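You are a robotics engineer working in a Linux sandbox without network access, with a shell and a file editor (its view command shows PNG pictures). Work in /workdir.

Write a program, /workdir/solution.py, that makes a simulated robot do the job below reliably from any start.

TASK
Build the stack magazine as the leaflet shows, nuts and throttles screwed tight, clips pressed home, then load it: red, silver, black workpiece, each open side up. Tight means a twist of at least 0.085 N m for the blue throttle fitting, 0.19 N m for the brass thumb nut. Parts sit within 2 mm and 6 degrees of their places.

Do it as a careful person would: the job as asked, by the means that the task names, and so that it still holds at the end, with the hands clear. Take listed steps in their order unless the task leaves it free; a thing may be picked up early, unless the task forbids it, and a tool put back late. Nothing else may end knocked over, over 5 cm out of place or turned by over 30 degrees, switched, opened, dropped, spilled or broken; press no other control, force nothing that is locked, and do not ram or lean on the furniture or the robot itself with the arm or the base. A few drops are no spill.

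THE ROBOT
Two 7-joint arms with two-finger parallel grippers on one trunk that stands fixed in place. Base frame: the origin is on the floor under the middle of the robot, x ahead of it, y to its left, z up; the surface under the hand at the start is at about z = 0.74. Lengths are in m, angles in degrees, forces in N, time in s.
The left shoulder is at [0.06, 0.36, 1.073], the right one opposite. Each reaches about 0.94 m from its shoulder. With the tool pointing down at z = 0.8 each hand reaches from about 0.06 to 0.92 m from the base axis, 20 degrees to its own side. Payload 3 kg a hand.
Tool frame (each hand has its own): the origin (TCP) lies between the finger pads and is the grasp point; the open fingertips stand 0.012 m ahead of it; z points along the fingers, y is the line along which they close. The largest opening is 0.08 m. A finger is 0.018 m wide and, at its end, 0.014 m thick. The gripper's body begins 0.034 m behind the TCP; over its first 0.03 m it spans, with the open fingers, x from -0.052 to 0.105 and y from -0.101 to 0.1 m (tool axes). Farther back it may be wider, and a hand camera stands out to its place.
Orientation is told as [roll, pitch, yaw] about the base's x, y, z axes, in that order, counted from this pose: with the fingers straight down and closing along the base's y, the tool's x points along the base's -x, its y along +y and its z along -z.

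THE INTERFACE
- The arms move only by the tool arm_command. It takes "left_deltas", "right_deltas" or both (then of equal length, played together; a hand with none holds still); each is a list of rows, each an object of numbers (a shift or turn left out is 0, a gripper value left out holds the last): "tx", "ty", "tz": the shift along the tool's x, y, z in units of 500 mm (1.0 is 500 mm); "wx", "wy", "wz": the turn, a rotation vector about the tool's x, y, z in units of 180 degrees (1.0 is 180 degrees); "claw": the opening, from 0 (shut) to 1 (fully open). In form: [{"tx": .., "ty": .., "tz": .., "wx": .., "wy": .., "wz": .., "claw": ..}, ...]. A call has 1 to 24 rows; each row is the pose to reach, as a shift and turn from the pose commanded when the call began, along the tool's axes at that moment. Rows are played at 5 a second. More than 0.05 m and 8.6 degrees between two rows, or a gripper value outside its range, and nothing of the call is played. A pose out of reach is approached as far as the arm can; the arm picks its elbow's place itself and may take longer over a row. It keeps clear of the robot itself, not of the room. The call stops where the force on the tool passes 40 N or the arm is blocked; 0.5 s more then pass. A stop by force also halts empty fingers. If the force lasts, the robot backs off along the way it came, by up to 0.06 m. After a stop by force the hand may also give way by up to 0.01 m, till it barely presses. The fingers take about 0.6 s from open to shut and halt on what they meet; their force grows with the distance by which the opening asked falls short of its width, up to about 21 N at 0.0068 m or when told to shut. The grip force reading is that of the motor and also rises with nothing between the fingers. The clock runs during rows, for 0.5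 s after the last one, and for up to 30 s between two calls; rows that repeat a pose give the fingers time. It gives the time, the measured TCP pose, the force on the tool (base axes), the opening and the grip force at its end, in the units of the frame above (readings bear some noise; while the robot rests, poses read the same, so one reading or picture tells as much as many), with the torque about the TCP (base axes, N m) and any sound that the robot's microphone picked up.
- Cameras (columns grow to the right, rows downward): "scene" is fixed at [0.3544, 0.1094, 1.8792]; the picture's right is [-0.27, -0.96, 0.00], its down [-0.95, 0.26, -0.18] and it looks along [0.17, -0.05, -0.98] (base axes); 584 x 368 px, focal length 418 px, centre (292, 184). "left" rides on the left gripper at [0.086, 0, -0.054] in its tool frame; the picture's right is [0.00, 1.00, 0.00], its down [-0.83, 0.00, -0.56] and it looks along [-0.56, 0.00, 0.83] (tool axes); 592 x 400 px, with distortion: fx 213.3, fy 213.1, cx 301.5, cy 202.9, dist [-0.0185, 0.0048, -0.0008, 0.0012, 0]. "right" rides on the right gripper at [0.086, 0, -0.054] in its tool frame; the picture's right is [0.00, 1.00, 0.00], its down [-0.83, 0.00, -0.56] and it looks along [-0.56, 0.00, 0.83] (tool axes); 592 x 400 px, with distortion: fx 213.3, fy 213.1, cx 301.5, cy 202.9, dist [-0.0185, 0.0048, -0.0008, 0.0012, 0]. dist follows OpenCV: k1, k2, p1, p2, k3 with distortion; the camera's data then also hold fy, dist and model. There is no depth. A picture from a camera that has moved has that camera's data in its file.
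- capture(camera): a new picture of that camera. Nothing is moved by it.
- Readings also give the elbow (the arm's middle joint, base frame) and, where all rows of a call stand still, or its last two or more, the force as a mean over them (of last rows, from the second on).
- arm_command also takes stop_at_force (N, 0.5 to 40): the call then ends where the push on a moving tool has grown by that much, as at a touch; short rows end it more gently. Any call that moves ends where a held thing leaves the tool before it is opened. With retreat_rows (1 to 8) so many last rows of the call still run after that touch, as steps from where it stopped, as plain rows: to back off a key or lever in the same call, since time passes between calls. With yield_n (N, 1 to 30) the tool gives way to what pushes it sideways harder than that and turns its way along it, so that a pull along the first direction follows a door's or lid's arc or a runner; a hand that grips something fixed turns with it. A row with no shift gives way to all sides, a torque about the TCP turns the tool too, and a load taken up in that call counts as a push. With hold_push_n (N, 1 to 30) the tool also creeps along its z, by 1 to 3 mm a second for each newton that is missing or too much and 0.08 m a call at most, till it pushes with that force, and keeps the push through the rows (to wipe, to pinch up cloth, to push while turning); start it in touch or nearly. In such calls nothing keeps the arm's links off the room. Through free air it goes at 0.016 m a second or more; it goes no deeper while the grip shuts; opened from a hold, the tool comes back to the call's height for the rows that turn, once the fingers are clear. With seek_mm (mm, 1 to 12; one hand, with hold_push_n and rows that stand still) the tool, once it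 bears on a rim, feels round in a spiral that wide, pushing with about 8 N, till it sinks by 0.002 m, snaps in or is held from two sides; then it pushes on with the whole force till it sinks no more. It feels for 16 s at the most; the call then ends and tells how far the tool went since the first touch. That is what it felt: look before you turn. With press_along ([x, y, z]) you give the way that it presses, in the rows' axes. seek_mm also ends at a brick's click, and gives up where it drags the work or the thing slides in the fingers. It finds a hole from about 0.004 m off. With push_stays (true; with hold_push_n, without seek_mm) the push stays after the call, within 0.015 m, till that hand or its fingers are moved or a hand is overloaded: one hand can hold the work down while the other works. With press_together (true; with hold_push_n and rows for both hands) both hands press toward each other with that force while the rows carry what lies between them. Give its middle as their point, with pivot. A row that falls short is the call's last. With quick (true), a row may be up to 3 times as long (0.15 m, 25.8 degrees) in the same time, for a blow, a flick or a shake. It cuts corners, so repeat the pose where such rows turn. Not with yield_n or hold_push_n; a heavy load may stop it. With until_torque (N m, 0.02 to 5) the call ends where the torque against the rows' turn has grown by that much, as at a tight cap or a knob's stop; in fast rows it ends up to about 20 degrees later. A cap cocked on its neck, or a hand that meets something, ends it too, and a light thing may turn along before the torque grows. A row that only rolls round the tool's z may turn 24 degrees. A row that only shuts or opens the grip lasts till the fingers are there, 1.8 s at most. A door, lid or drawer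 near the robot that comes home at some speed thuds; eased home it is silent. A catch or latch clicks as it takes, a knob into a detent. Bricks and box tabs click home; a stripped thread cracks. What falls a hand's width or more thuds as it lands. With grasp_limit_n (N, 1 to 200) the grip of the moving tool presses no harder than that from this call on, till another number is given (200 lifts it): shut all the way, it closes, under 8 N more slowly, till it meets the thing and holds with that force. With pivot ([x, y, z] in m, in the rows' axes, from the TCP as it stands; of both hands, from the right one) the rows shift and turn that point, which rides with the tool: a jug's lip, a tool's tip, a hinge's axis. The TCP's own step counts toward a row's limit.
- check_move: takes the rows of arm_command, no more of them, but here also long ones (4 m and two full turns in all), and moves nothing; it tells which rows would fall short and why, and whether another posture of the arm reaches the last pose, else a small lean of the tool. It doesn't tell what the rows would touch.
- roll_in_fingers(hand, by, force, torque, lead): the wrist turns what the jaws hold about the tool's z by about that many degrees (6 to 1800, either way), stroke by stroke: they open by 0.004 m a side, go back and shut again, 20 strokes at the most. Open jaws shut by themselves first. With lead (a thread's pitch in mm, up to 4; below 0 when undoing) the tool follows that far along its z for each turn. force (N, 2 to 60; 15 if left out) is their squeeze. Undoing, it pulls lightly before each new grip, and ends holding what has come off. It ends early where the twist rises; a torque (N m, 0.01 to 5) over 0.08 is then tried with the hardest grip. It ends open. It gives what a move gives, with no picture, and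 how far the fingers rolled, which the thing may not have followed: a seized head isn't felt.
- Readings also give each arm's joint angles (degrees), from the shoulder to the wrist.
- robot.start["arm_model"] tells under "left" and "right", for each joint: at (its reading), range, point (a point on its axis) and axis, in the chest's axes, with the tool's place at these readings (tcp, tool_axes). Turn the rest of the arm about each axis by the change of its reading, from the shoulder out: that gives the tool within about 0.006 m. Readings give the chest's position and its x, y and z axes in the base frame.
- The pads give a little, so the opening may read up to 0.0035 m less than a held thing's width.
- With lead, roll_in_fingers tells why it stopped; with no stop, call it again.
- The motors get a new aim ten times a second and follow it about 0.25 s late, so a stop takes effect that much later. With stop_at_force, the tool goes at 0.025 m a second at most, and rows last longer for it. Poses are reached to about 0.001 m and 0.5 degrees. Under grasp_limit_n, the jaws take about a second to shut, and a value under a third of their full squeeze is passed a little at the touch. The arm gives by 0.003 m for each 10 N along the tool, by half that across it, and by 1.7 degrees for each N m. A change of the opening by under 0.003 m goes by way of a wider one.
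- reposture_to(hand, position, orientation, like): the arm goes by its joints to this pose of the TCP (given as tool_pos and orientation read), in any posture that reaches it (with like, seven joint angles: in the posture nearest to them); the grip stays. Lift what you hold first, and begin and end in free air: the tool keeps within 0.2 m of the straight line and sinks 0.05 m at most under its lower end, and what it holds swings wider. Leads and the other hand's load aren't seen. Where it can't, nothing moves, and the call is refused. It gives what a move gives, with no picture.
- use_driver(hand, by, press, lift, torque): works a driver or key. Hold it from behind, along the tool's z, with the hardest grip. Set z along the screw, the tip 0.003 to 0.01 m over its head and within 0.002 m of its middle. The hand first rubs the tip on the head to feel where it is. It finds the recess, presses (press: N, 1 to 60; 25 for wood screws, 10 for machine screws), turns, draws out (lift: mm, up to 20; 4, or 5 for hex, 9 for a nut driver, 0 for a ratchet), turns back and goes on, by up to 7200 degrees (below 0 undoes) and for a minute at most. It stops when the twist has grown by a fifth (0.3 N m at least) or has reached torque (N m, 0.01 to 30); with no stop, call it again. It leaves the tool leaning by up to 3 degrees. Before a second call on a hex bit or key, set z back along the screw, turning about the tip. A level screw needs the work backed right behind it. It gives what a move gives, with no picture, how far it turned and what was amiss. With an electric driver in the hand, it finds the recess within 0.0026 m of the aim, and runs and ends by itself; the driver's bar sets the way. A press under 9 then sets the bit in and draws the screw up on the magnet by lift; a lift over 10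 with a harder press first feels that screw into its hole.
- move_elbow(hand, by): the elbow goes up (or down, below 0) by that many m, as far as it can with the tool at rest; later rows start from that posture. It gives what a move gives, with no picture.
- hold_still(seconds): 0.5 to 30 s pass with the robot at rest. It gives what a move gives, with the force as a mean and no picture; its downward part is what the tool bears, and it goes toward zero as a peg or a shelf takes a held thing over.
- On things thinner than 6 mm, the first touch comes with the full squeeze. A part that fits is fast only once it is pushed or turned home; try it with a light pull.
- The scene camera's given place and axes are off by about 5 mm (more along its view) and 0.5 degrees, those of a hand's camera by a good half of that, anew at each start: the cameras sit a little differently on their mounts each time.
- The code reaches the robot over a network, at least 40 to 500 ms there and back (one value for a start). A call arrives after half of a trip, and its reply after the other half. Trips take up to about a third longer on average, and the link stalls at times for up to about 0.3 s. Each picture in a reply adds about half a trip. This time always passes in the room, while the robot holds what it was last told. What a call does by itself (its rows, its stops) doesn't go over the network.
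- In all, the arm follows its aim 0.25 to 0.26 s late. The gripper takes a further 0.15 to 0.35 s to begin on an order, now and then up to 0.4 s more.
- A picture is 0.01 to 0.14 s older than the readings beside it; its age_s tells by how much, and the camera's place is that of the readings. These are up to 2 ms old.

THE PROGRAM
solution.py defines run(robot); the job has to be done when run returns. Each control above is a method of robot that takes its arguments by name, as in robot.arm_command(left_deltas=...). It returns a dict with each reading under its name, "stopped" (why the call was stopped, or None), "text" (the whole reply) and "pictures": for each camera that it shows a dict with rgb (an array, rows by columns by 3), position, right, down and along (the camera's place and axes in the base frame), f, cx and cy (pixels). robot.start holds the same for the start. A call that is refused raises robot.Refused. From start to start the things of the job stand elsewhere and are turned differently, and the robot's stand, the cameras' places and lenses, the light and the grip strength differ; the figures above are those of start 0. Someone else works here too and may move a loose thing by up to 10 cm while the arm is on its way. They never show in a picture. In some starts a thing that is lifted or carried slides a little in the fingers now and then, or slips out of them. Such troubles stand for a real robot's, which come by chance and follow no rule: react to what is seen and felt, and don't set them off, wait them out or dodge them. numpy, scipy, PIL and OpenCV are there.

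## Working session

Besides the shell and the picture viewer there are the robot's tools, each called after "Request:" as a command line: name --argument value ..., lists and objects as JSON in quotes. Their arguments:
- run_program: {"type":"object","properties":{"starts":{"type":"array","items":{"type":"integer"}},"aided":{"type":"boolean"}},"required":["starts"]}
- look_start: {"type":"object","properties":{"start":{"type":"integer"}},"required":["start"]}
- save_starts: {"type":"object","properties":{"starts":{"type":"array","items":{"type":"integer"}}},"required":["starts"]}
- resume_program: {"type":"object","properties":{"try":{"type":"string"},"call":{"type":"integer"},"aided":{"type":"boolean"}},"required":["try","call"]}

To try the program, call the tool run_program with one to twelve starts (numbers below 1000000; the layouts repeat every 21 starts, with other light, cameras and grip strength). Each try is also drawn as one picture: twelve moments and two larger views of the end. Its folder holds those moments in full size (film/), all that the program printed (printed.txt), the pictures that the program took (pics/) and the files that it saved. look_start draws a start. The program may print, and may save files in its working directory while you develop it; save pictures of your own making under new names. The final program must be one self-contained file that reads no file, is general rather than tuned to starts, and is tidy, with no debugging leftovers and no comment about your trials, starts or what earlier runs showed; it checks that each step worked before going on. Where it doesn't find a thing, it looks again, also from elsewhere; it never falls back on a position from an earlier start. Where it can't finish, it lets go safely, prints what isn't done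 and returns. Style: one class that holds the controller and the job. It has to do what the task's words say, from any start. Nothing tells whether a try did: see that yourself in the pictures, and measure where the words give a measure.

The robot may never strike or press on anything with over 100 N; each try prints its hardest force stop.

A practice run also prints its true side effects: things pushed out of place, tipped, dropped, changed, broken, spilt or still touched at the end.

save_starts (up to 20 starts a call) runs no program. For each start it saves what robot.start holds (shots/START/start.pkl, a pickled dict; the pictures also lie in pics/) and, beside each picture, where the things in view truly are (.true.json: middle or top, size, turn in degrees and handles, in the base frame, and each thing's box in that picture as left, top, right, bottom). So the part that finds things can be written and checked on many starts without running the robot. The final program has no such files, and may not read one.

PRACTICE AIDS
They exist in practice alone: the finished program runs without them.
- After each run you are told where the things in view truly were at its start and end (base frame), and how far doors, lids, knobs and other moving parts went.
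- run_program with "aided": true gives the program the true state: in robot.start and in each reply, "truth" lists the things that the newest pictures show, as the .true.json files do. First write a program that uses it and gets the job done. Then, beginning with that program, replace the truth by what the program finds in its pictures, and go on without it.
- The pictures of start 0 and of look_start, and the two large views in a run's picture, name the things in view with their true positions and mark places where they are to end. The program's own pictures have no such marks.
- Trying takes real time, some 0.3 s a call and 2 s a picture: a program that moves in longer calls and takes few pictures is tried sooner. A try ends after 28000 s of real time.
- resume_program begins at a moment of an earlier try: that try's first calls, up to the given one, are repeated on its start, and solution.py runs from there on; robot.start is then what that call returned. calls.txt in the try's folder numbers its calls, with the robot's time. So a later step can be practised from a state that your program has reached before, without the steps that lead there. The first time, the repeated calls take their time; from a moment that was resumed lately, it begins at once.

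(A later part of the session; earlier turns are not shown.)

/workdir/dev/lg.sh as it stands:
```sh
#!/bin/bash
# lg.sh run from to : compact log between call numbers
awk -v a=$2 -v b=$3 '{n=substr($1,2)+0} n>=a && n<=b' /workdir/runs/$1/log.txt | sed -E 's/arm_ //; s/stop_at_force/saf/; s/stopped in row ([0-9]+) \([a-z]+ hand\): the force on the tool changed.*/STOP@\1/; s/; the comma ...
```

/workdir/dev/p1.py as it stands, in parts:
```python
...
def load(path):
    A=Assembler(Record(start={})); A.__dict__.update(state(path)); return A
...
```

```bash
cd /workdir/dev; for r in 85 92 93 96 98 84 86; do echo "-- $r"; awk '/== /{name=$4} name=="pusher"' ../runs/028_start$r/job.txt | grep -E 'plan|held|seek|release|inspect' | sed -E 's/ +/ /g; s/\[ /[/g; s/it sank.*//; s/0\.00/.00/g' | cut -c1-90; done; ./lg.sh 028_start85 98 112 150 | grep -v '##'; python - <<'EOF'
import pickle
T=pickle.load(open('../runs/028_start85/dev.pkl','rb'))['truth']
for k in T:
    if 'pusher' in k or 'rail' in k: print(k,[t for t in T[k] if t[0] in (102,103)])
EOF
```

```text
-- 85
[89] plan pusher [649. 370. 740.] 24 l lean 0 x -17 cost 8 
[99] held pusher s0.58 c0.96 #5 d [-0.1 0.2 0.5 0.2 0.3 0.1]
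[104] seek [[-.0026, .0009, -0.0258]] 
[106] held pusher s0.63 c0.96 #5 d [0.1 -0.2 2.6 -0.3 -3.3 -0.1]
[110] release off [0.5 -1.2 1.4]
[114] inspect pusher s0.58 c0.90 #2 d [0.7 0.2 0.1 0.2 0.2 0.1]
-- 92
[124] plan pusher [905.5 311. 740. ] -108 l lean 20 x 11 cost 31 
[134] held pusher s0.72 c1.00 d [0. 0.9 0.1 0.1 0. -0.2]
[139] seek [[.0016, .0024, -0.0261]] 
[141] held pusher s0.69 c0.99 d [-0.1 -0.2 0. -0.3 0. 0.2]
[146] release off [-0.2 -0. 1.1]
[150] inspect pusher s0.81 c0.91 d [-0.3 -0.2 -0.5 0.2 0.1 -0. ]
-- 93
[125] plan pusher [583.3 213.7 740. ] 168 l lean 0 x -17 cost 9 
[136] held pusher s0.43 c0.96 d [0.2 0.3 1.5 0.5 -0.5 -0. ]
[141] seek [[0.0, -.0022, 0.0]] 
[142] seek [[-.0022, .0033, -0.0258]] 
[144] held pusher s0.56 c0.90 #6 d [0.1 -0.2 -0.5 -0.2 0.6 -0.2]
[149] release off [1.5 -0.9 2.1]
[153] inspect pusher s0.60 c0.91 d [0.6 0.5 0.3 -0.2 0.1 -0.5]
-- 96
[109] plan pusher [709.3 365.4 740. ] -90 l lean 0 x -17 cost 8 
[118] held pusher s0.62 c0.96 #6 d [-0.5 0.2 -0.1 0.1 1.9 0.1]
[123] seek [[.0012, .0019, -0.0257]] 
[124] seek [[-.0026, .0032, -.0005]] 
[127] held pusher s0.59 c0.96 d [0.1 0.1 0.6 0.2 -0.9 0.1]
[133] held pusher s0.52 c0.90 #6 d [-0.6 -0.5 -1.3 -0.4 2.2 -0.5]
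[135] release off [-0.3 0.6 1.7]
[139] inspect pusher s0.67 c0.91 d [-0.4 -1.2 -0.4 -0. -0.4 -1.4]
-- 98
[89] plan pusher [644. 314.2 740. ] -63 l lean 0 x -17 cost 8 
[99] held pusher s0.55 c0.96 #5 d [0.5 0.1 2.7 -0.1 -2.9 0.1]
[104] seek [[-.0023, .0027, -.0001]] 
[106] held pusher s0.49 c0.95 #6 d [-0.4 0.3 -2.7 0.3 3.7 0.2]
[111] release off [-1.1 1.7 0.8]
[115] inspect pusher s0.62 c0.93 d [-1.1 -0.8 -0.5 0.4 -0.1 -0.2]
-- 84
[112] plan pusher [678. 366.7 740. ] -77 l lean 0 x -17 cost 9 
[122] held pusher s0.56 c0.97 #4 d [0.5 0.3 1.2 0.3 0. 0.5]
[127] held pusher s0.59 c0.95 d [-0.2 -0.4 -0.5 -0.4 1.1 -0.5]
[131] release off [0.8 -0. 1.1]
[135] inspect pusher s0.62 c0.91 d [-0.4 0.1 0.3 -0.1 0.1 -0.4]
-- 86
[112] plan pusher [618.8 183.7 740. ] -138 l lean 0 x -17 cost 10 
[123] held pusher s0.42 c0.96 d [-0.6 0. 0.8 0.3 0.1 -0.2]
[128] held pusher s0.54 c0.90 d [0. -0. -0.1 -0. 0.2 0.1]
[129] release off [0.9 -0.2 0.7]
[133] inspect pusher s0.67 c0.90 d [0.1 0.1 0.6 -0.2 -0. -1. ]
[98] 223s l 3 at [668.9 49.7 819.3] [0.4 -0.2 -90.7] F [0.2,0.0,-0.3] M [0.05,0.01,0.01] gap 40.8 32.2 | q 
[100] 225s l 4 saf: 8 at [668.6 48. 806.4] [-0.4 0.2 -91.2] F [1.0,-0.2,-0.6] M [0.02,0.02,0.01] gap 40.8 32.5 | q 
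[101] 226s l 3 saf: 8 at [670.5 48. 801. ] [0. 0.1 -90.7] F [0.9,-0.9,-0.9] M [0.03,0.02,-0.02] gap 40.8 32.6 | q 
[102] 228s l 12 saf: 5 at [670.6 48.6 798.4] [-0.2 -0.4 -90.7] F [0.0,0.5,0.6] M [0.0,-0.05,0.03] gap 40.8 31.7 STOP@3
[103] 229s l 3 hold_push_n: 10 at [671.1 48.2 798.2] [0.3 -0.6 -90.7] F [-1.5,1.5,8.2] M [-0.06,-0.2,0.02] gap 40.8 32.0 | q 
[104] 234s l 3 hold_push_n: 10,seek_mm: 3 at [668.5 48.8 772.4] [-2.4 0.4 -90.7] F [0.5,-0.6,0.9] M [0.02,0.02,0.0] gap 40.8 32.4 went [-0.0026,0.0009
[105] 235s l 2 at [668.6 48.7 776.3] [-2.4 0.5 -90.7] F [0.1,1.0,1.2] M [0.01,-0.02,0.0] gap 40.8 32.2 | q 
[107] 237s l 1 saf: 3 at [670.3 48.3 776.1] [-2.4 0.5 -90.7] F [-0.9,0.6,-0.9] M [-0.03,0.01,-0.03] gap 40.8 32.6 | q 
[108] 237s l 1 saf: 3 at [670.3 48.3 776.1] [-2.4 0.5 -90.7] F [-0.7,-0.5,-0.8] M [0.02,0.0,-0.03] gap 40.8 32.3 | q 
[109] 238s l 1 saf: 3 at [669.8 47.3 775.9] [-2.4 0.5 -90.3] F [-0.9,0.7,-0.9] M [0.01,0.0,-0.04] gap 40.8 31.5 | q 
[110] 240s l 5 saf: 4 at [669.9 47.3 772.3] [-2.4 0.4 -90.3] F [-1.4,0.4,-1.4] M [-0.04,-0.02,-0.06] gap 40.8 31.9 STOP@5
[111] 241s l 1 gap: 49.8 at [669.9 47.2 772.3] [-2.4 0.4 -90.3] F [-0.3,0.1,0.3] M [-0.05,-0.02,-0.02] gap 49.5 0.0 | q 
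[112] 242s l 4 at [669.2 46.4 801.9] [-2.4 0.5 -90.3] F [0.6,0.7,0.4] M [0.0,0.03,0.02] gap 49.5 0.0 | q 
gold guide rail [(102, [0.698, -0.039, 0.767], -91.0, 0), (102, [0.639, -0.038, 0.767], -91.0, 0), (103, [0.698, -0.039, 0.768], -91.0, 0), (103, [0.639, -0.038, 0.767], -91.0, 0)]
white pusher [(102, [0.67, 0.032, 0.792], -91.0, 1), (103, [0.671, 0.032, 0.792], -91.0, 1)]
```

```bash
cd /workdir; wc -l dev/src/*.py; ls runs | tail -20
```

```text
   252 dev/src/a_geom.py
   295 dev/src/b_see.py
   467 dev/src/c_plan.py
   801 dev/src/d_job.py
   131 dev/src/z_dev.py
  1946 total
026_start74
026_start76
026_start77
026_start78
026_start80
026_start81
026_start82
027_start0
028_start100
028_start102
028_start84
028_start85
028_start86
028_start88
028_start89
028_start92
028_start93
028_start94
028_start96
028_start98
```

```bash
cd /workdir/dev; cat src/a_geom.py
```

```text
"""Builds the stack magazine of the leaflet and loads it, guided by the two hand cameras and by touch."""
import re
from contextlib import suppress
from functools import cache
from itertools import product
from types import SimpleNamespace as Record

import cv2
import numpy as np
from numpy.linalg import inv, norm
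from scipy.optimize import linprog
from scipy.spatial.transform import Rotation

MM = 1e-3
AXES = np.eye(3)
UP = AXES[2]
HANDS = ("left", "right")
TABLE = 0.74
DOWN = np.diag([-1.0, 1.0, -1.0, 1.0])


# ---------------------------------------------------------------- poses (4 x 4, in m and degrees)

def pose(point=(0, 0, 0), rotation=AXES):
    result = np.eye(4)
    result[:3, :3], result[:3, 3] = rotation, point
    return result


def shift(x=0.0, y=0.0, z=0.0):
    return pose((x, y, z))


def turn(axis, degrees):
    return pose(rotation=Rotation.from_euler(axis, degrees, degrees=True).as_matrix())


def twist(step):
    return pose(step[:3], Rotation.from_rotvec(step[3:]).as_matrix())


def untwist(frame):
    return np.r_[frame[:3, 3], Rotation.from_matrix(frame[:3, :3]).as_rotvec()]


def apply(frame, points):
    return points @ frame[:3, :3].T + frame[:3, 3]


def heading(frame):
    return np.degrees(np.arctan2(frame[1, 0] - frame[0, 1], frame[0, 0] + frame[1, 1]))


def angle(frame):
    return np.degrees(norm(untwist(frame)[3:]))


def distance(first, second):
    """How far apart two frames lie, seen from above."""
    return norm((first - second)[:2, 3])


def wrap(degrees, period=360):
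    return (degrees + period / 2) % period - period / 2


MOUNT = pose((0.086, 0, -0.0537), Rotation.from_matrix([[0, -0.827, -0.562], [1, 0, 0], [0, -0.562, 0.827]]).as_matrix())


# ---------------------------------------------------------------- shapes (given in mm)

def solid(form, low, high, colour, axis=2, sharp=1.0):
    low, high = np.array(low) * MM, np.array(high) * MM
    return Record(form=form, low=np.minimum(low, high), high=np.maximum(low, high), colour=colour, axis=axis,
                  sharp=sharp)


def box(x0, x1, y0, y1, z0, z1, colour=None, sharp=1.0):
    return solid("box", (x0, y0, z0), (x1, y1, z1), colour, sharp=sharp)


def rod(x, y, radius, z0, z1, colour, sharp=1.0):
    return solid("rod", (x - radius, y - radius, z0), (x + radius, y + radius, z1), colour, sharp=sharp)


def bar(x0, x1, z, radius, colour, sharp=1.0):
    return solid("rod", (x0, -radius, z - radius), (x1, radius, z + radius), colour, 0, sharp)


def ring(x, y, z, radius, colour=None, sharp=1.0):
    """The rim of a hole or of a spot on a level face."""
    return solid("ring", (x - radius, y - radius, z), (x + radius, y + radius, z), colour, sharp=sharp)


def moved(shape, frame):
    """The shape shifted by a frame that is turned by whole half turns at most."""
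    corners = [apply(frame, np.array([s.low, s.high])) for s in shape]
    return [Record(**{**vars(s), "low": ends.min(0), "high": ends.max(0)}) for s, ends in zip(shape, corners)]


def outline(shape, eye, step):
    """Points on the edges that face the eye, with their tangents and their worth for a fit."""
    found = []

    def line(a, b, worth):
        length = norm(b - a)
        count, inset = int(length / step + 1.37), min(0.0012 / length, 0.3)
        along = inset + (np.arange(count) + 0.5) / count * (1 - 2 * inset)
        found.append((a + along[:, None] * (b - a), np.tile((b - a) / length, (count, 1)), np.full(count, worth)))

    for s in shape:
        middle, half = (s.low + s.high) / 2, (s.high - s.low) / 2
        if s.form == "box":
            for k, a, b in product(range(3), (-1, 1), (-1, 1)):
                i, j = (k + 1) % 3, (k + 2) % 3
                edge = middle + AXES[i] * half * a + AXES[j] * half * b
                sight = (eye - edge) / norm(eye - edge)
                facing = sight[i] * a, sight[j] * b
                if max(facing) > 0.06:
                    line(edge - AXES[k] * half, edge + AXES[k] * half, s.sharp * (0.4 if min(facing) > 0 else 1))
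            continue
        k, i, j = s.axis, (s.axis + 1) % 3, (s.axis + 2) % 3
        phase = np.linspace(0, 2 * np.pi, max(int(2 * np.pi * half[i] / step), 12), endpoint=False)
        spokes = np.outer(np.cos(phase), AXES[i]) + np.outer(np.sin(phase), AXES[j])
        for end in (1,) if s.form == "ring" else (-1, 1):
            rim = middle + AXES[k] * half * end + half[i] * spokes
            cap, side = (eye - rim)[:, k] * end > 0, np.sum((eye - rim) * spokes, 1) > 0
            worth = cap if s.form == "ring" else np.where(cap & side, 0.4, cap | side)
            found.append((rim, np.cross(AXES[k], spokes), worth * s.sharp))
        across = (eye - middle) * (1 - AXES[k])
        if s.form == "rod" and norm(across) > 1.3 * half[i]:
            near, across = half[i] / norm(across), across / norm(across)
            for side in (-1, 1):
                edge = middle + half[i] * (near * across + side * np.sqrt(1 - near ** 2) * np.cross(AXES[k], across))
                line(edge - AXES[k] * half, edge + AXES[k] * half, s.sharp)
    points, tangents, worth = (np.concatenate(column) for column in zip(*found))
    return points[worth > 0], tangents[worth > 0], worth[worth > 0]


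def trace(shape, origin, rays):
    """How many lengths of each ray lie before the shape (inf if it misses), and which solid it meets."""
    rays = np.where(np.abs(rays) < 1e-12, 1e-12, rays)
    depth, which = np.full(len(rays), np.inf), np.full(len(rays), -1)
    for index, s in enumerate(shape):
        if s.form == "ring" and not s.colour:
            continue
        skin = np.array([1e-4, 1e-4, -1e-4 if s.form == "ring" else 1e-4])
        a, b = (s.low + skin - origin) / rays, (s.high - skin - origin) / rays
        enter, leave = np.minimum(a, b).max(1), np.maximum(a, b).min(1)
        if s.form != "box":
            plane = [(s.axis + 1) % 3, (s.axis + 2) % 3]
            offset, slope = (origin - (s.low + s.high) / 2)[..., plane], rays[:, plane]
            radius = (s.high - s.low)[plane[0]] / 2 - 1e-4
            square, mixed = np.sum(slope * slope, 1), np.sum(slope * offset, 1)
            spread = mixed ** 2 - square * (np.sum(offset * offset, -1) - radius ** 2)
            root = np.sqrt(np.maximum(spread, 0))
            enter = np.maximum(enter, (-mixed - root) / square)
            leave = np.where(spread > 0, np.minimum(leave, (-mixed + root) / square), -1)
        hit = (leave > enter) & (leave > 0) & (enter <= depth)
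        depth[hit], which[hit] = enter[hit], index
    return depth, which


def hidden(shape, eye, points):
    rays = points - eye
    return trace(shape, eye, rays)[0] < 1 - 0.0006 / norm(rays, axis=1)


def gripper(gap):
    """The fingers at this opening and the body behind them, in the tool frame."""
    shape = [box(-36, 33, -101, 101, -90, -35.5)]
    for side in (-1, 1):
        for inner, outer, half, z0, z1 in ((-2.5, 15.5, 10.5, -12, 13), (2, 22, 11.5, -25, -12), (4, 28, 12.5, -40, -25)):
            shape.append(box(-half, half, side * (gap * 500 + inner), side * (gap * 500 + outer), z0, z1))
    return shape


def plate_shape():
    shape = [box(-180, 180, -48, 48, 3.5, 13.2, "grey"), box(-168.3, -165.8, -8.7, 8.7, 13.2, 26.5, "black")]
    for u in (-154, -66):
        shape.append(box(u - 8.7, u + 8.7, -11.8, 11.8, 13.2, 20.2, "black"))
        shape += [box(u - 8.7, u + 8.7, side * 11.8, side * 14.7, 13.2, 30, "black") for side in (-1, 1)]
    for side in (-1, 1):
        shape += [rod(80 + side * 38, side * 29.5, 2.7, 13.2, 60.5, "grey", 0.5),
                  rod(80 - side * 38, side * 29.5, 2.7, 13.2, 22, "grey", 0.5),
                  rod(165, side * 18, 2.1, 13.2, 20.7, "grey", 0.5)]
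    return shape


SHAPES = {
    "plate": plate_shape(),
    "holder": [box(-190, 60, -24, 24, 0, 13.8, "teal"), bar(-47, 47, 25, 9, "grey")],
    "rail": [box(-74.5, 74.5, -8, 8, 0, 27, "gold"), ring(-38, 0, 27, 3.4), ring(38, 0, 27, 3.4)],
    "stop": [box(-8.8, 8.8, -27.6, 27.6, 0, 24, "red"), rod(0, -7, 1.8, 24, 30.5, "grey"), rod(0, 7, 1.8, 24, 30.5, "grey")],
    "pusher": [box(-25.7, 48, -20.3, 20.3, 0, 21.5, "grey"), box(-48, -25.7, -20.3, 20.3, 0, 13.2, "grey"),
               ring(-38, 0, 13.2, 3.4, "black")],
    "cylinder": [box(-55, -33, -11, 11, 0, 22, "grey"), box(33, 55, -11, 11, 0, 22, "grey"), bar(-33, 33, 11, 9, "grey"),
                 bar(55, 74, 11, 2.8, "grey", 0.5), box(74, 90, -7, 7, 8, 14.4, "grey"), ring(82, 0, 14.4, 3.5),
                 ring(-44, 0, 22, 4.9), ring(44, 0, 22, 4.9)],
    "throttle": [rod(0, 0, 4.5, 0, 6, "grey", 0.5), rod(0, 0, 8, 6, 20, "grey", 0.5), rod(0, 0, 7.5, 20, 32.2, "black"),
                 rod(0, 0, 6.4, 32.2, 35, "blue"), ring(0, 0, 35, 2.2)],
    "pin": [rod(0, 0, 6.9, 17.5, 31.5, "orange"), rod(0, 0, 2.6, 0, 17.5, "grey", 0.5)],
    "sensor": [box(-7.7, 7.7, -12.6, 12.6, 0, 24.3, "green"), bar(-10.7, -7.7, 14.5, 5.7, "black", 0.5),
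               bar(-11, -10.5, 14.5, 4.6, "any", 0),
               *(box(x, x + 2.7, -half, half, 24, 24.5, "grey", 0) for x, half in ((-3.7, 1.5), (-1, 2.8), (1.7, 4.1)))],
    "reed": [box(-5.6, 5.6, -11.6, 11.6, 13.3, 22.4, "black"), box(-5.6, 5.6, 9, 11.9, 0, 13.3, "black", 0.5),
             box(-5.6, 5.6, -11.9, -9, 0, 13.3, "black", 0.5), ring(0, 0, 22.9, 1.9, "brass")],
    "bridge": [box(-51, 51, -39, 39, 0, 7.7, "navy"), rod(0, 0, 29, 7.7, 20, "navy"), ring(0, 0, 20, 25.5, "any"),
               ring(38, 29.5, 7.7, 3.6), ring(-38, -29.5, 7.7, 3.6)],
    "nut": [rod(0, 0, 12.1, 9, 21, "brass"), rod(0, 0, 7.6, 0, 9, "brass"), ring(0, 0, 21, 3.2)],
    "tube": [rod(0, 0, 25, 0, 70, "clear"), ring(0, 0, 70, 21.9)],
    **{f"{name} workpiece": [rod(0, 0, 19.55, 0, 25, colour), ring(0, 0, 25, 16.9), ring(0, 0, 25, 12)]
       for name, colour in (("red", "red"), ("silver", "grey"), ("black", "black"))},
}
# Patches (middle, half length, half width) on top and bottom faces that hold a white arrow or a dark hole.
MARKS = {"sensor": [(0, 0, 24.3, 3, 8, True), (0, -7, 0, 3.3, 3.3, False), (0, 7, 0, 3.3, 3.3, False)],
         "cylinder": [(-44, 0, 22, 7.5, 7.5, False), (44, 0, 22, 7.5, 7.5, False)]}


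# ---------------------------------------------------------------- pictures

def project(view, points):
    """Pixels of points given in the camera's frame."""
    depth = np.maximum(points[..., 2], 1e-4)
    x, y = np.clip(points[..., 0] / depth, -3, 3), np.clip(points[..., 1] / depth, -3, 3)
    k1, k2, p1, p2, k3 = view.dist
    r2 = x * x + y * y
    gain = 1 + r2 * (k1 + r2 * (k2 + r2 * k3))
    return np.stack([view.fx * (x * gain + 2 * p1 * x * y + p2 * (r2 + 2 * x * x)) + view.cx,
                     view.fy * (y * gain + p1 * (r2 + 2 * y * y) + 2 * p2 * x * y) + view.cy], -1)


def sample(image, pixels, smooth=cv2.INTER_LINEAR):
    pixels = pixels.astype(np.float32)
    return cv2.remap(image, pixels[..., 0], pixels[..., 1], smooth, borderMode=cv2.BORDER_REPLICATE)


def find_edges(view, pixels, normals, reach):
    """The offset along each normal of the best colour edge near it, and that edge's contrast."""
    steps = np.arange(-reach - 1.5, reach + 1.51, 0.5)
    lines = pixels[:, None] + steps[None, :, None] * normals[:, None]
    along = (normals[:, ::-1] * [1, -1])[:, None]
    profile = sum(sample(view.image, lines + k * along, cv2.INTER_CUBIC) for k in (-1, 0, 1)) / 3
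    slope, steps = (profile[:, 3:] - profile[:, :-3]) / 1.5, (steps[4:-1] + steps[1:-4]) / 2
    light = slope.mean(2)
    contrast = np.sqrt(light ** 2 + 3 * ((slope - light[..., None]) ** 2).sum(2))
    contrast /= profile.mean((1, 2))[:, None] + 0.5 * view.level
    before, here, after = contrast[:, :-2], contrast[:, 1:-1], contrast[:, 2:]
    offsets = steps + 0.25 * (before - after) / np.minimum(before - 2 * here + after, -1e-9)
    merit = np.where((here >= before) & (here > after), here * np.exp(-0.5 * (steps / (0.6 * reach)) ** 2), 0)
    best = np.arange(len(merit)), merit.argmax(1)
    return np.where(merit[best] > 0, offsets[best], 0), np.where(merit[best] > 0, here[best], 0)
```

```bash
cd /workdir/dev; cat src/b_see.py
```

```text
# Log ratios red/green and blue/green and log brightness, all against the table: centre and spread.
PALETTE = [
    ("table", (0.0, 0.0, -0.2), (0.03, 0.03, 0.4)), ("grey", (0.12, 0.11, 0.0), (0.04, 0.04, 0.5)),
    ("black", (0.07, 0.15, -1.8), (0.1, 0.1, 0.4)), ("clear", (-0.01, 0.16, -0.15), (0.035, 0.04, 0.2)),
    ("teal", (-0.18, 0.19, -0.55), (0.05, 0.04, 0.35)), ("gold", (0.25, -0.43, -0.2), (0.07, 0.1, 0.5)),
    ("brass", (0.36, -0.9, -0.4), (0.09, 0.2, 0.6)), ("orange", (0.72, -0.55, -0.3), (0.12, 0.15, 0.5)),
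    ("red", (0.9, 0.04, -0.5), (0.2, 0.08, 0.5)), ("red", (1.8, 0.12, -1.0), (0.45, 0.12, 0.7)),
    ("green", (-0.32, -0.17, -0.55), (0.08, 0.06, 0.4)), ("navy", (-0.16, 0.7, -1.1), (0.12, 0.17, 0.45)),
    ("blue", (-0.8, 0.7, -0.55), (0.25, 0.14, 0.4)),
]
COLOURS = list(dict.fromkeys(name for name, _, _ in PALETTE)) + ["any"]
UNSEEN = COLOURS.index("any")


def camera(view):
    return view.tool @ view.mount


def sight_lines(view, pixels):
    """Rays through the pixels, in the camera's frame."""
    lens = np.array([[view.fx, 0, view.cx], [0, view.fy, view.cy], [0, 0, 1]])
    flat = cv2.undistortPoints(pixels.reshape(-1, 1, 2).astype(float), lens, np.array(view.dist, float))[:, 0]
    return np.c_[flat, np.ones(len(flat))]


def grid(xs, ys):
    return np.stack(np.meshgrid(xs, ys), -1)


def at_height(points, height):
    return np.concatenate([points, np.full(points.shape[:-1] + (1,), height)], -1)


def tones(view):
    light = np.log(view.image + 4)
    return np.dstack([light[..., 0] - light[..., 1], light[..., 2] - light[..., 1], light.mean(2)])


def table_tone(views):
    """How the green table looks to the camera that took these views."""
    spots, seen = at_height(grid(np.arange(0.4, 0.85, 0.006), np.arange(-0.45, 0.35, 0.006)), TABLE), []
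    for view in views:
        pixels = project(view, apply(inv(camera(view)), spots))
        seen.append(sample(tones(view), pixels)[np.all((pixels > 0) & (pixels < [590, 260]), -1)])
    seen = np.concatenate(seen)
    greyness = seen[:, 0] + seen[:, 1]
    tone = np.median(seen[greyness < np.median(greyness)], 0)
    for _ in range(3):
        tone = seen[norm(seen[:, :2] - tone[:2], axis=1) < 0.04].mean(0)
    return tone


def label_colours(view, table):
    """Gives the view a picture of indices into COLOURS; the robot's own fingers count as unseen."""
    tone = (tones(view) - table).astype(np.float32)
    coarse = tone[::4, ::4]
    bare = (norm(coarse[..., :2], axis=-1) < 0.05).astype(np.float32)
    light = cv2.GaussianBlur(coarse[..., 2] * bare, (0, 0), 10) / (cv2.GaussianBlur(bare, (0, 0), 10) + 0.003)
    tone[..., 2] -= cv2.resize(light, tone.shape[1::-1])
    misfit = [np.log1p((((tone - np.float32(centre)) / np.float32(spread)) ** 2).sum(2) / 8) * 5.5 + np.log(spread).sum()
              for _, centre, spread in PALETTE]
    view.labels = np.uint8([COLOURS.index(name) for name, _, _ in PALETTE])[np.argmin(misfit, 0)]
    rows, columns = view.labels.shape
    rays = sight_lines(view, grid(np.arange(1.5, columns, 4), np.arange(1.5, rows, 4))) @ view.mount[:3, :3].T
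    own = np.isfinite(trace(gripper(view.gap), view.mount[:3, 3], rays)[0]).reshape(coarse.shape[:2])
    view.labels[cv2.resize(np.uint8(own), (columns, rows), interpolation=cv2.INTER_NEAREST) > 0] = UNSEEN
    view.labels[[0, -1]] = view.labels[:, [0, 1, -1]] = UNSEEN


def labels_at(view, points):
    local = apply(inv(camera(view)), points)
    return np.where(local[..., 2] > 0.02, sample(view.labels, project(view, local), cv2.INTER_NEAREST), UNSEEN)


def nearest_views(views, frame):
    """The four views that show this place best."""
    spot = frame[None, None, :3, 3] + 0.01 * UP
    showing = [view for view in views if labels_at(view, spot)[0, 0] != UNSEEN]
    return sorted(showing, key=lambda view: norm((inv(camera(view)) @ frame)[:3, 3] * [1.5, 1.5, 1]))[:4]


def colour_map(views, points):
    """For each point the share of the views that show each colour there; near and steep views count most."""
    votes = np.zeros(points.shape[:2] + (len(COLOURS),), np.float32)
    rows, columns = np.indices(points.shape[:2])
    for view in views:
        offset = camera(view)[:3, 3] - points
        votes[rows, columns, labels_at(view, points)] += offset[..., 2] ** 2 / np.sum(offset ** 2, -1) ** 2.5
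    votes[..., UNSEEN] = 0.3
    return votes / votes.sum(2, keepdims=True)


def bounds(shape, frame=np.eye(4)):
    corners = apply(frame, np.array([c for s in shape for c in product(*zip(s.low, s.high))]))
    return corners.min(0), corners.max(0)


def top_view(shape, frame, spots):
    """The colours (-1 beside the shape) and heights that one sees from straight above at these spots."""
    back = inv(frame)
    origins = apply(back, at_height(spots.reshape(-1, 2), 2.0))
    depth, which = trace(shape, origins, np.tile(-back[:3, 2], (len(origins), 1)))
    colours = np.array([COLOURS.index(s.colour or "any") for s in shape] + [-1])
    return colours[which].reshape(spots.shape[:2]), 2.0 - depth.reshape(spots.shape[:2])


def around(frame, reach):
    """The square area of the table round a frame."""
    return frame[:2, 3, None] + (-reach, reach)


def match_shape(shape, rest, views, area, period, count, cell, possible):
    """The best few places of a shape that stands as in `rest`, as (score, pose), among the possible spots of the area."""
    radius = norm(np.abs(bounds(shape, rest)).max(0)[:2])
    ticks = np.arange(-int(radius / cell) - 6, int(radius / cell) + 7) * cell
    colours, heights = top_view(shape, rest, grid(ticks, ticks))
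    spots = grid(*(np.arange(low - radius, high + radius, cell) for low, high in area))
    shares = colour_map(views, at_height(spots, TABLE + np.median(heights[colours >= 0])))
    apart = cv2.distanceTransform(np.uint8(colours < 0), cv2.DIST_L2, 3) * cell
    border = (apart > 0.003) & (apart < 0.009)
    present = [c for c in np.unique(colours) if 0 <= c < UNSEEN]
    weights = np.sqrt([np.sum(colours == c) for c in present])
    kernels = {c: w / weights.sum() * ((colours == c) / np.sum(colours == c) - 0.6 * border / border.sum())
               for c, w in zip(present, weights)}
    kernels[COLOURS.index("table")] = 0.25 * (border / border.sum() - (colours >= 0) / np.sum(colours >= 0))
    best, yaws = np.full(spots.shape[:2], -1.0), np.zeros(spots.shape[:2])
    for yaw in np.linspace(0, period, max(1, int(np.radians(period) * radius / 0.008)), endpoint=False):
        spin = cv2.getRotationMatrix2D((len(ticks) // 2,) * 2, -yaw, 1)
        score = sum(cv2.filter2D(shares[..., c], -1, cv2.warpAffine(np.float32(kernel), spin, kernel.shape),
                                 borderType=cv2.BORDER_CONSTANT) for c, kernel in kernels.items())
        yaws[score > best] = yaw
        best = np.maximum(best, score)
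    inside = np.all((spots >= np.min(area, 1)) & (spots <= np.max(area, 1)), -1)
    best[~(inside & possible(spots))], found = -1, []
    while len(found) < count and best.max() > -1:
        peak = np.unravel_index(best.argmax(), best.shape)
        found.append((best[peak], shift(*spots[peak], TABLE) @ turn("z", yaws[peak]) @ rest))
        best[top_view(shape, found[-1][1], spots)[0] >= 0] = -1
        best[norm(spots - spots[peak], axis=2) < 0.016] = -1
    return found


# ---------------------------------------------------------------- fitting shapes to pictures

def covered(view, points, others):
    """Which of these points (base frame) the hand or other parts hide in the view."""
    eye = camera(view)[:3, 3]
    result = hidden(gripper(view.gap), view.mount[:3, 3], apply(inv(view.tool), points))
    for other in others:
        back = inv(other.frame)
        result |= hidden(other.shape, apply(back, eye), apply(back, points))
    return result


def edge_errors(view, part, reach, others, pivot):
    """How far the picture's edges lie from the part's, and how that changes as it moves in the pivot's frame."""
    seen = inv(camera(view)) @ part.frame
    eye = inv(seen)[:3, 3]
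    if norm(eye) > 0.5:
        return None
    points, tangents, worth = outline(part.shape, eye, max(0.0015, 0.016 * norm(eye)))
    local = apply(seen, points)
    pixels = project(view, local)
    keep = (local[:, 2] > 0.03) & np.all((pixels > 8) & (pixels < np.array(view.image.shape[1::-1]) - 8), 1)
    keep &= ~hidden(part.shape, eye, points) & ~covered(view, apply(part.frame, points), others)
    if np.sum(keep) < 5:
        return None
    points, tangents, worth, local, pixels = points[keep], tangents[keep], worth[keep], local[keep], pixels[keep]
    normals = (project(view, local + 1e-4 * tangents @ seen[:3, :3].T) - pixels)[:, ::-1] * [1, -1]
    normals /= norm(normals, axis=1)[:, None] + 1e-12
    slope = np.stack([np.sum((project(view, local + 1e-5 * a) - pixels) * normals, 1) / 1e-5 for a in AXES], 1)
    offsets, contrast = find_edges(view, pixels, normals, reach)
    weights = worth * np.minimum(contrast / (0.03 if part.name == "tube" else 0.07), 1) ** 2 / (1 + (offsets / (0.25 * reach)) ** 2)
    own, levers = slope @ (inv(camera(view)) @ pivot)[:3, :3], apply(inv(pivot) @ part.frame, points)
    return Record(offsets=offsets, weights=weights, worth=worth.sum(), by_part=np.c_[own, np.cross(levers, own)],
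                  by_mount=-np.c_[slope, np.cross(local, slope)])


def stiffness(slack):
    """The pull back to a first guess that is good to so many mm (x, y, z) and degrees (about x, y, z)."""
    return 2.0 / (np.maximum(slack, 1e-3) * np.repeat([MM, np.radians(1)], 3)) ** 2


def fit(part, views, slack, reaches, others=(), pivot=None):
    """Moves the part's frame onto the edges in the views and returns the share of its outline that was found."""
    pivot = shift(*part.frame[:3, 3]) if pivot is None else pivot
    guess, prior, change = inv(pivot) @ part.frame, stiffness(slack), np.zeros(6)
    found, wanted = 0.0, 0.0
    for reach in reaches:
        matrix, vector, found, wanted = np.diag(prior), -prior * change, 0.0, 0.0
        for errors in filter(None, (edge_errors(view, part, reach, others, pivot) for view in views)):
            matrix += errors.by_part.T @ (errors.by_part * errors.weights[:, None])
            vector += errors.by_part.T @ (errors.offsets * errors.weights)
            found, wanted = found + errors.weights.sum(), wanted + errors.worth
        change += np.linalg.solve(matrix, vector)
        part.frame = pivot @ twist(change) @ guess
    return found / (wanted + 1)


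def calibrate(mounts, parts, views, reaches):
    """Fits both cameras' mounts, together with the places of parts that stand on the table."""
    prior = np.r_[np.tile(stiffness([5, 5, 5, 2, 2, 2]), 2), np.tile(stiffness([5, 5, 0, 0, 0, 8]), len(parts))]
    for reach in reaches:
        matrix, vector = np.diag(prior), np.zeros(len(prior))
        for (index, part), view in product(enumerate(parts), views):
            errors = edge_errors(view, part, reach, (), part.frame)
            if errors:
                own = np.r_[np.arange(6) + 6 * HANDS.index(view.hand), np.arange(6) + 12 + 6 * index]
                change = np.c_[errors.by_mount, errors.by_part]
                matrix[np.ix_(own, own)] += change.T @ (change * errors.weights[:, None])
                vector[own] += change.T @ (errors.offsets * errors.weights)
        steps = np.linalg.solve(matrix, vector).reshape(-1, 6)
        for hand, step in zip(HANDS, steps):
            mounts[hand][:] = mounts[hand] @ twist(step)
        for part, step in zip(parts, steps[2:]):
            part.frame = part.frame @ twist(step)


def agreement(part, views, others=()):
    """The share of the part that has its own colours in the views (small patches count more), None if out of sight."""
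    colours = np.array([COLOURS.index(s.colour or "any") for s in part.shape] + [UNSEEN])
    expected, shown = [], []
    for view in views:
        corners = apply(inv(camera(view)) @ part.frame, np.array(list(product(*zip(*bounds(part.shape))))))
        pixels, size = project(view, corners), np.array(view.labels.shape[::-1])
        low, high = np.clip(pixels.min(0), 0, size - 1).astype(int), np.clip(pixels.max(0), 0, size - 1).astype(int)
        if corners[:, 2].max() < 0.03 or np.any(high <= low):
            continue
        step = int(np.sqrt(np.prod(high - low) / 4000)) + 1
        pixels = grid(np.arange(low[0], high[0], step), np.arange(low[1], high[1], step)).reshape(-1, 2)
        eye = inv(part.frame) @ camera(view)
        rays = sight_lines(view, pixels) @ eye[:3, :3].T
        depth, which = trace(part.shape, eye[:3, 3], rays)
        labels = view.labels[pixels[:, 1], pixels[:, 0]]
        keep = (colours[which] != UNSEEN) & (labels != UNSEEN)
        keep[keep] = ~covered(view, apply(part.frame, eye[:3, 3] + depth[keep, None] * rays[keep]), others)
        expected += list(colours[which[keep]])
        shown += list(labels[keep])
    if len(expected) < 25:
        return None
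    counts = np.bincount(expected)
    weights = 1 / np.sqrt(counts[expected])
    return np.average(np.equal(expected, shown), weights=weights)


def rate(part, guess, views, slack, others, pivot=None):
    """The part fitted to the views from a first guess, with how well they bear out its edges and its colours."""
    trial = Record(name=part.name, shape=part.shape, frame=guess)
    others = [other for other in others if distance(other.frame, guess) < 0.35]
    trial.support = fit(trial, views, slack, (7, 5, 3, 2.5, 2.5), others, pivot)
    trial.colour = agreement(trial, views, others) or 0.0
    trial.merit = trial.support + trial.colour
    return trial


def vanished(part, view, others):
    """Whether the part's place is close and wholly in the picture, and shows nothing of its colours."""
    corners = apply(inv(camera(view)) @ part.frame, np.array(list(product(*zip(*bounds(part.shape))))))
    pixels = project(view, corners)
    if norm(corners.mean(0)) > 0.3 or np.any(pixels < 0) or np.any(pixels > view.labels.shape[::-1]):
        return False
    share = agreement(part, [view], others)
    return share is not None and share < 0.1


def open_end_found(workpiece, view):
    """The workpiece's frame, turned over if the end that faces the camera is not as the frame has it."""
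    flip = shift(z=bounds(workpiece.shape)[1][2]) @ turn("x", 180)
    facing = max((workpiece.frame, workpiece.frame @ flip), key=lambda frame: (inv(frame) @ camera(view))[2, 3])
    rim = Record(name=workpiece.name, shape=workpiece.shape[1:], frame=facing)
    return facing if fit(rim, [view], (0.3, 0.3, 0, 0, 0, 0), (2.5, 2.5)) > 0.25 else facing @ flip


def arrow_skew(sensor, view):
    """Above zero if the white arrow on the sensor's top tapers toward the sensor's +x, below zero if toward its -x."""
    ticks = np.linspace(-0.0065, 0.0065, 40)
    face = apply(inv(camera(view)) @ sensor.frame, at_height(grid(ticks, ticks), 0.0243))
    red = sample(view.image, project(view, face))[..., 0]
    widths = np.sum(red > (np.median(red) + red.max()) / 2, 0) + 1e-9
    return np.average((ticks - np.average(ticks, weights=widths)) ** 3, weights=widths) / MM ** 3


def markings(part, view):
    """How well the part's marks bear out its frame: each one on a face in view counts 1 if it shows, -1 if not."""
    seen, ticks, score = inv(camera(view)) @ part.frame, np.linspace(-1, 1, 15), 0.0
    eye = inv(seen)[:3, 3]
    for x, y, z, length, width, white in MARKS.get(part.name, ()):
        if (eye[2] - z * MM) * (1 if z else -1) > 0.25 * norm(eye):
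            patch = at_height(grid(x + length * ticks, y + width * ticks), z) * MM
            tone = np.log(sample(view.image, project(view, apply(seen, patch)))[..., int(not white)] + 4)
            contrast = tone.max() - np.percentile(tone, 40) if white else np.percentile(tone, 70) - tone.min()
            score += np.clip(contrast / 0.15 - 2, -1, 1)
    return score
```

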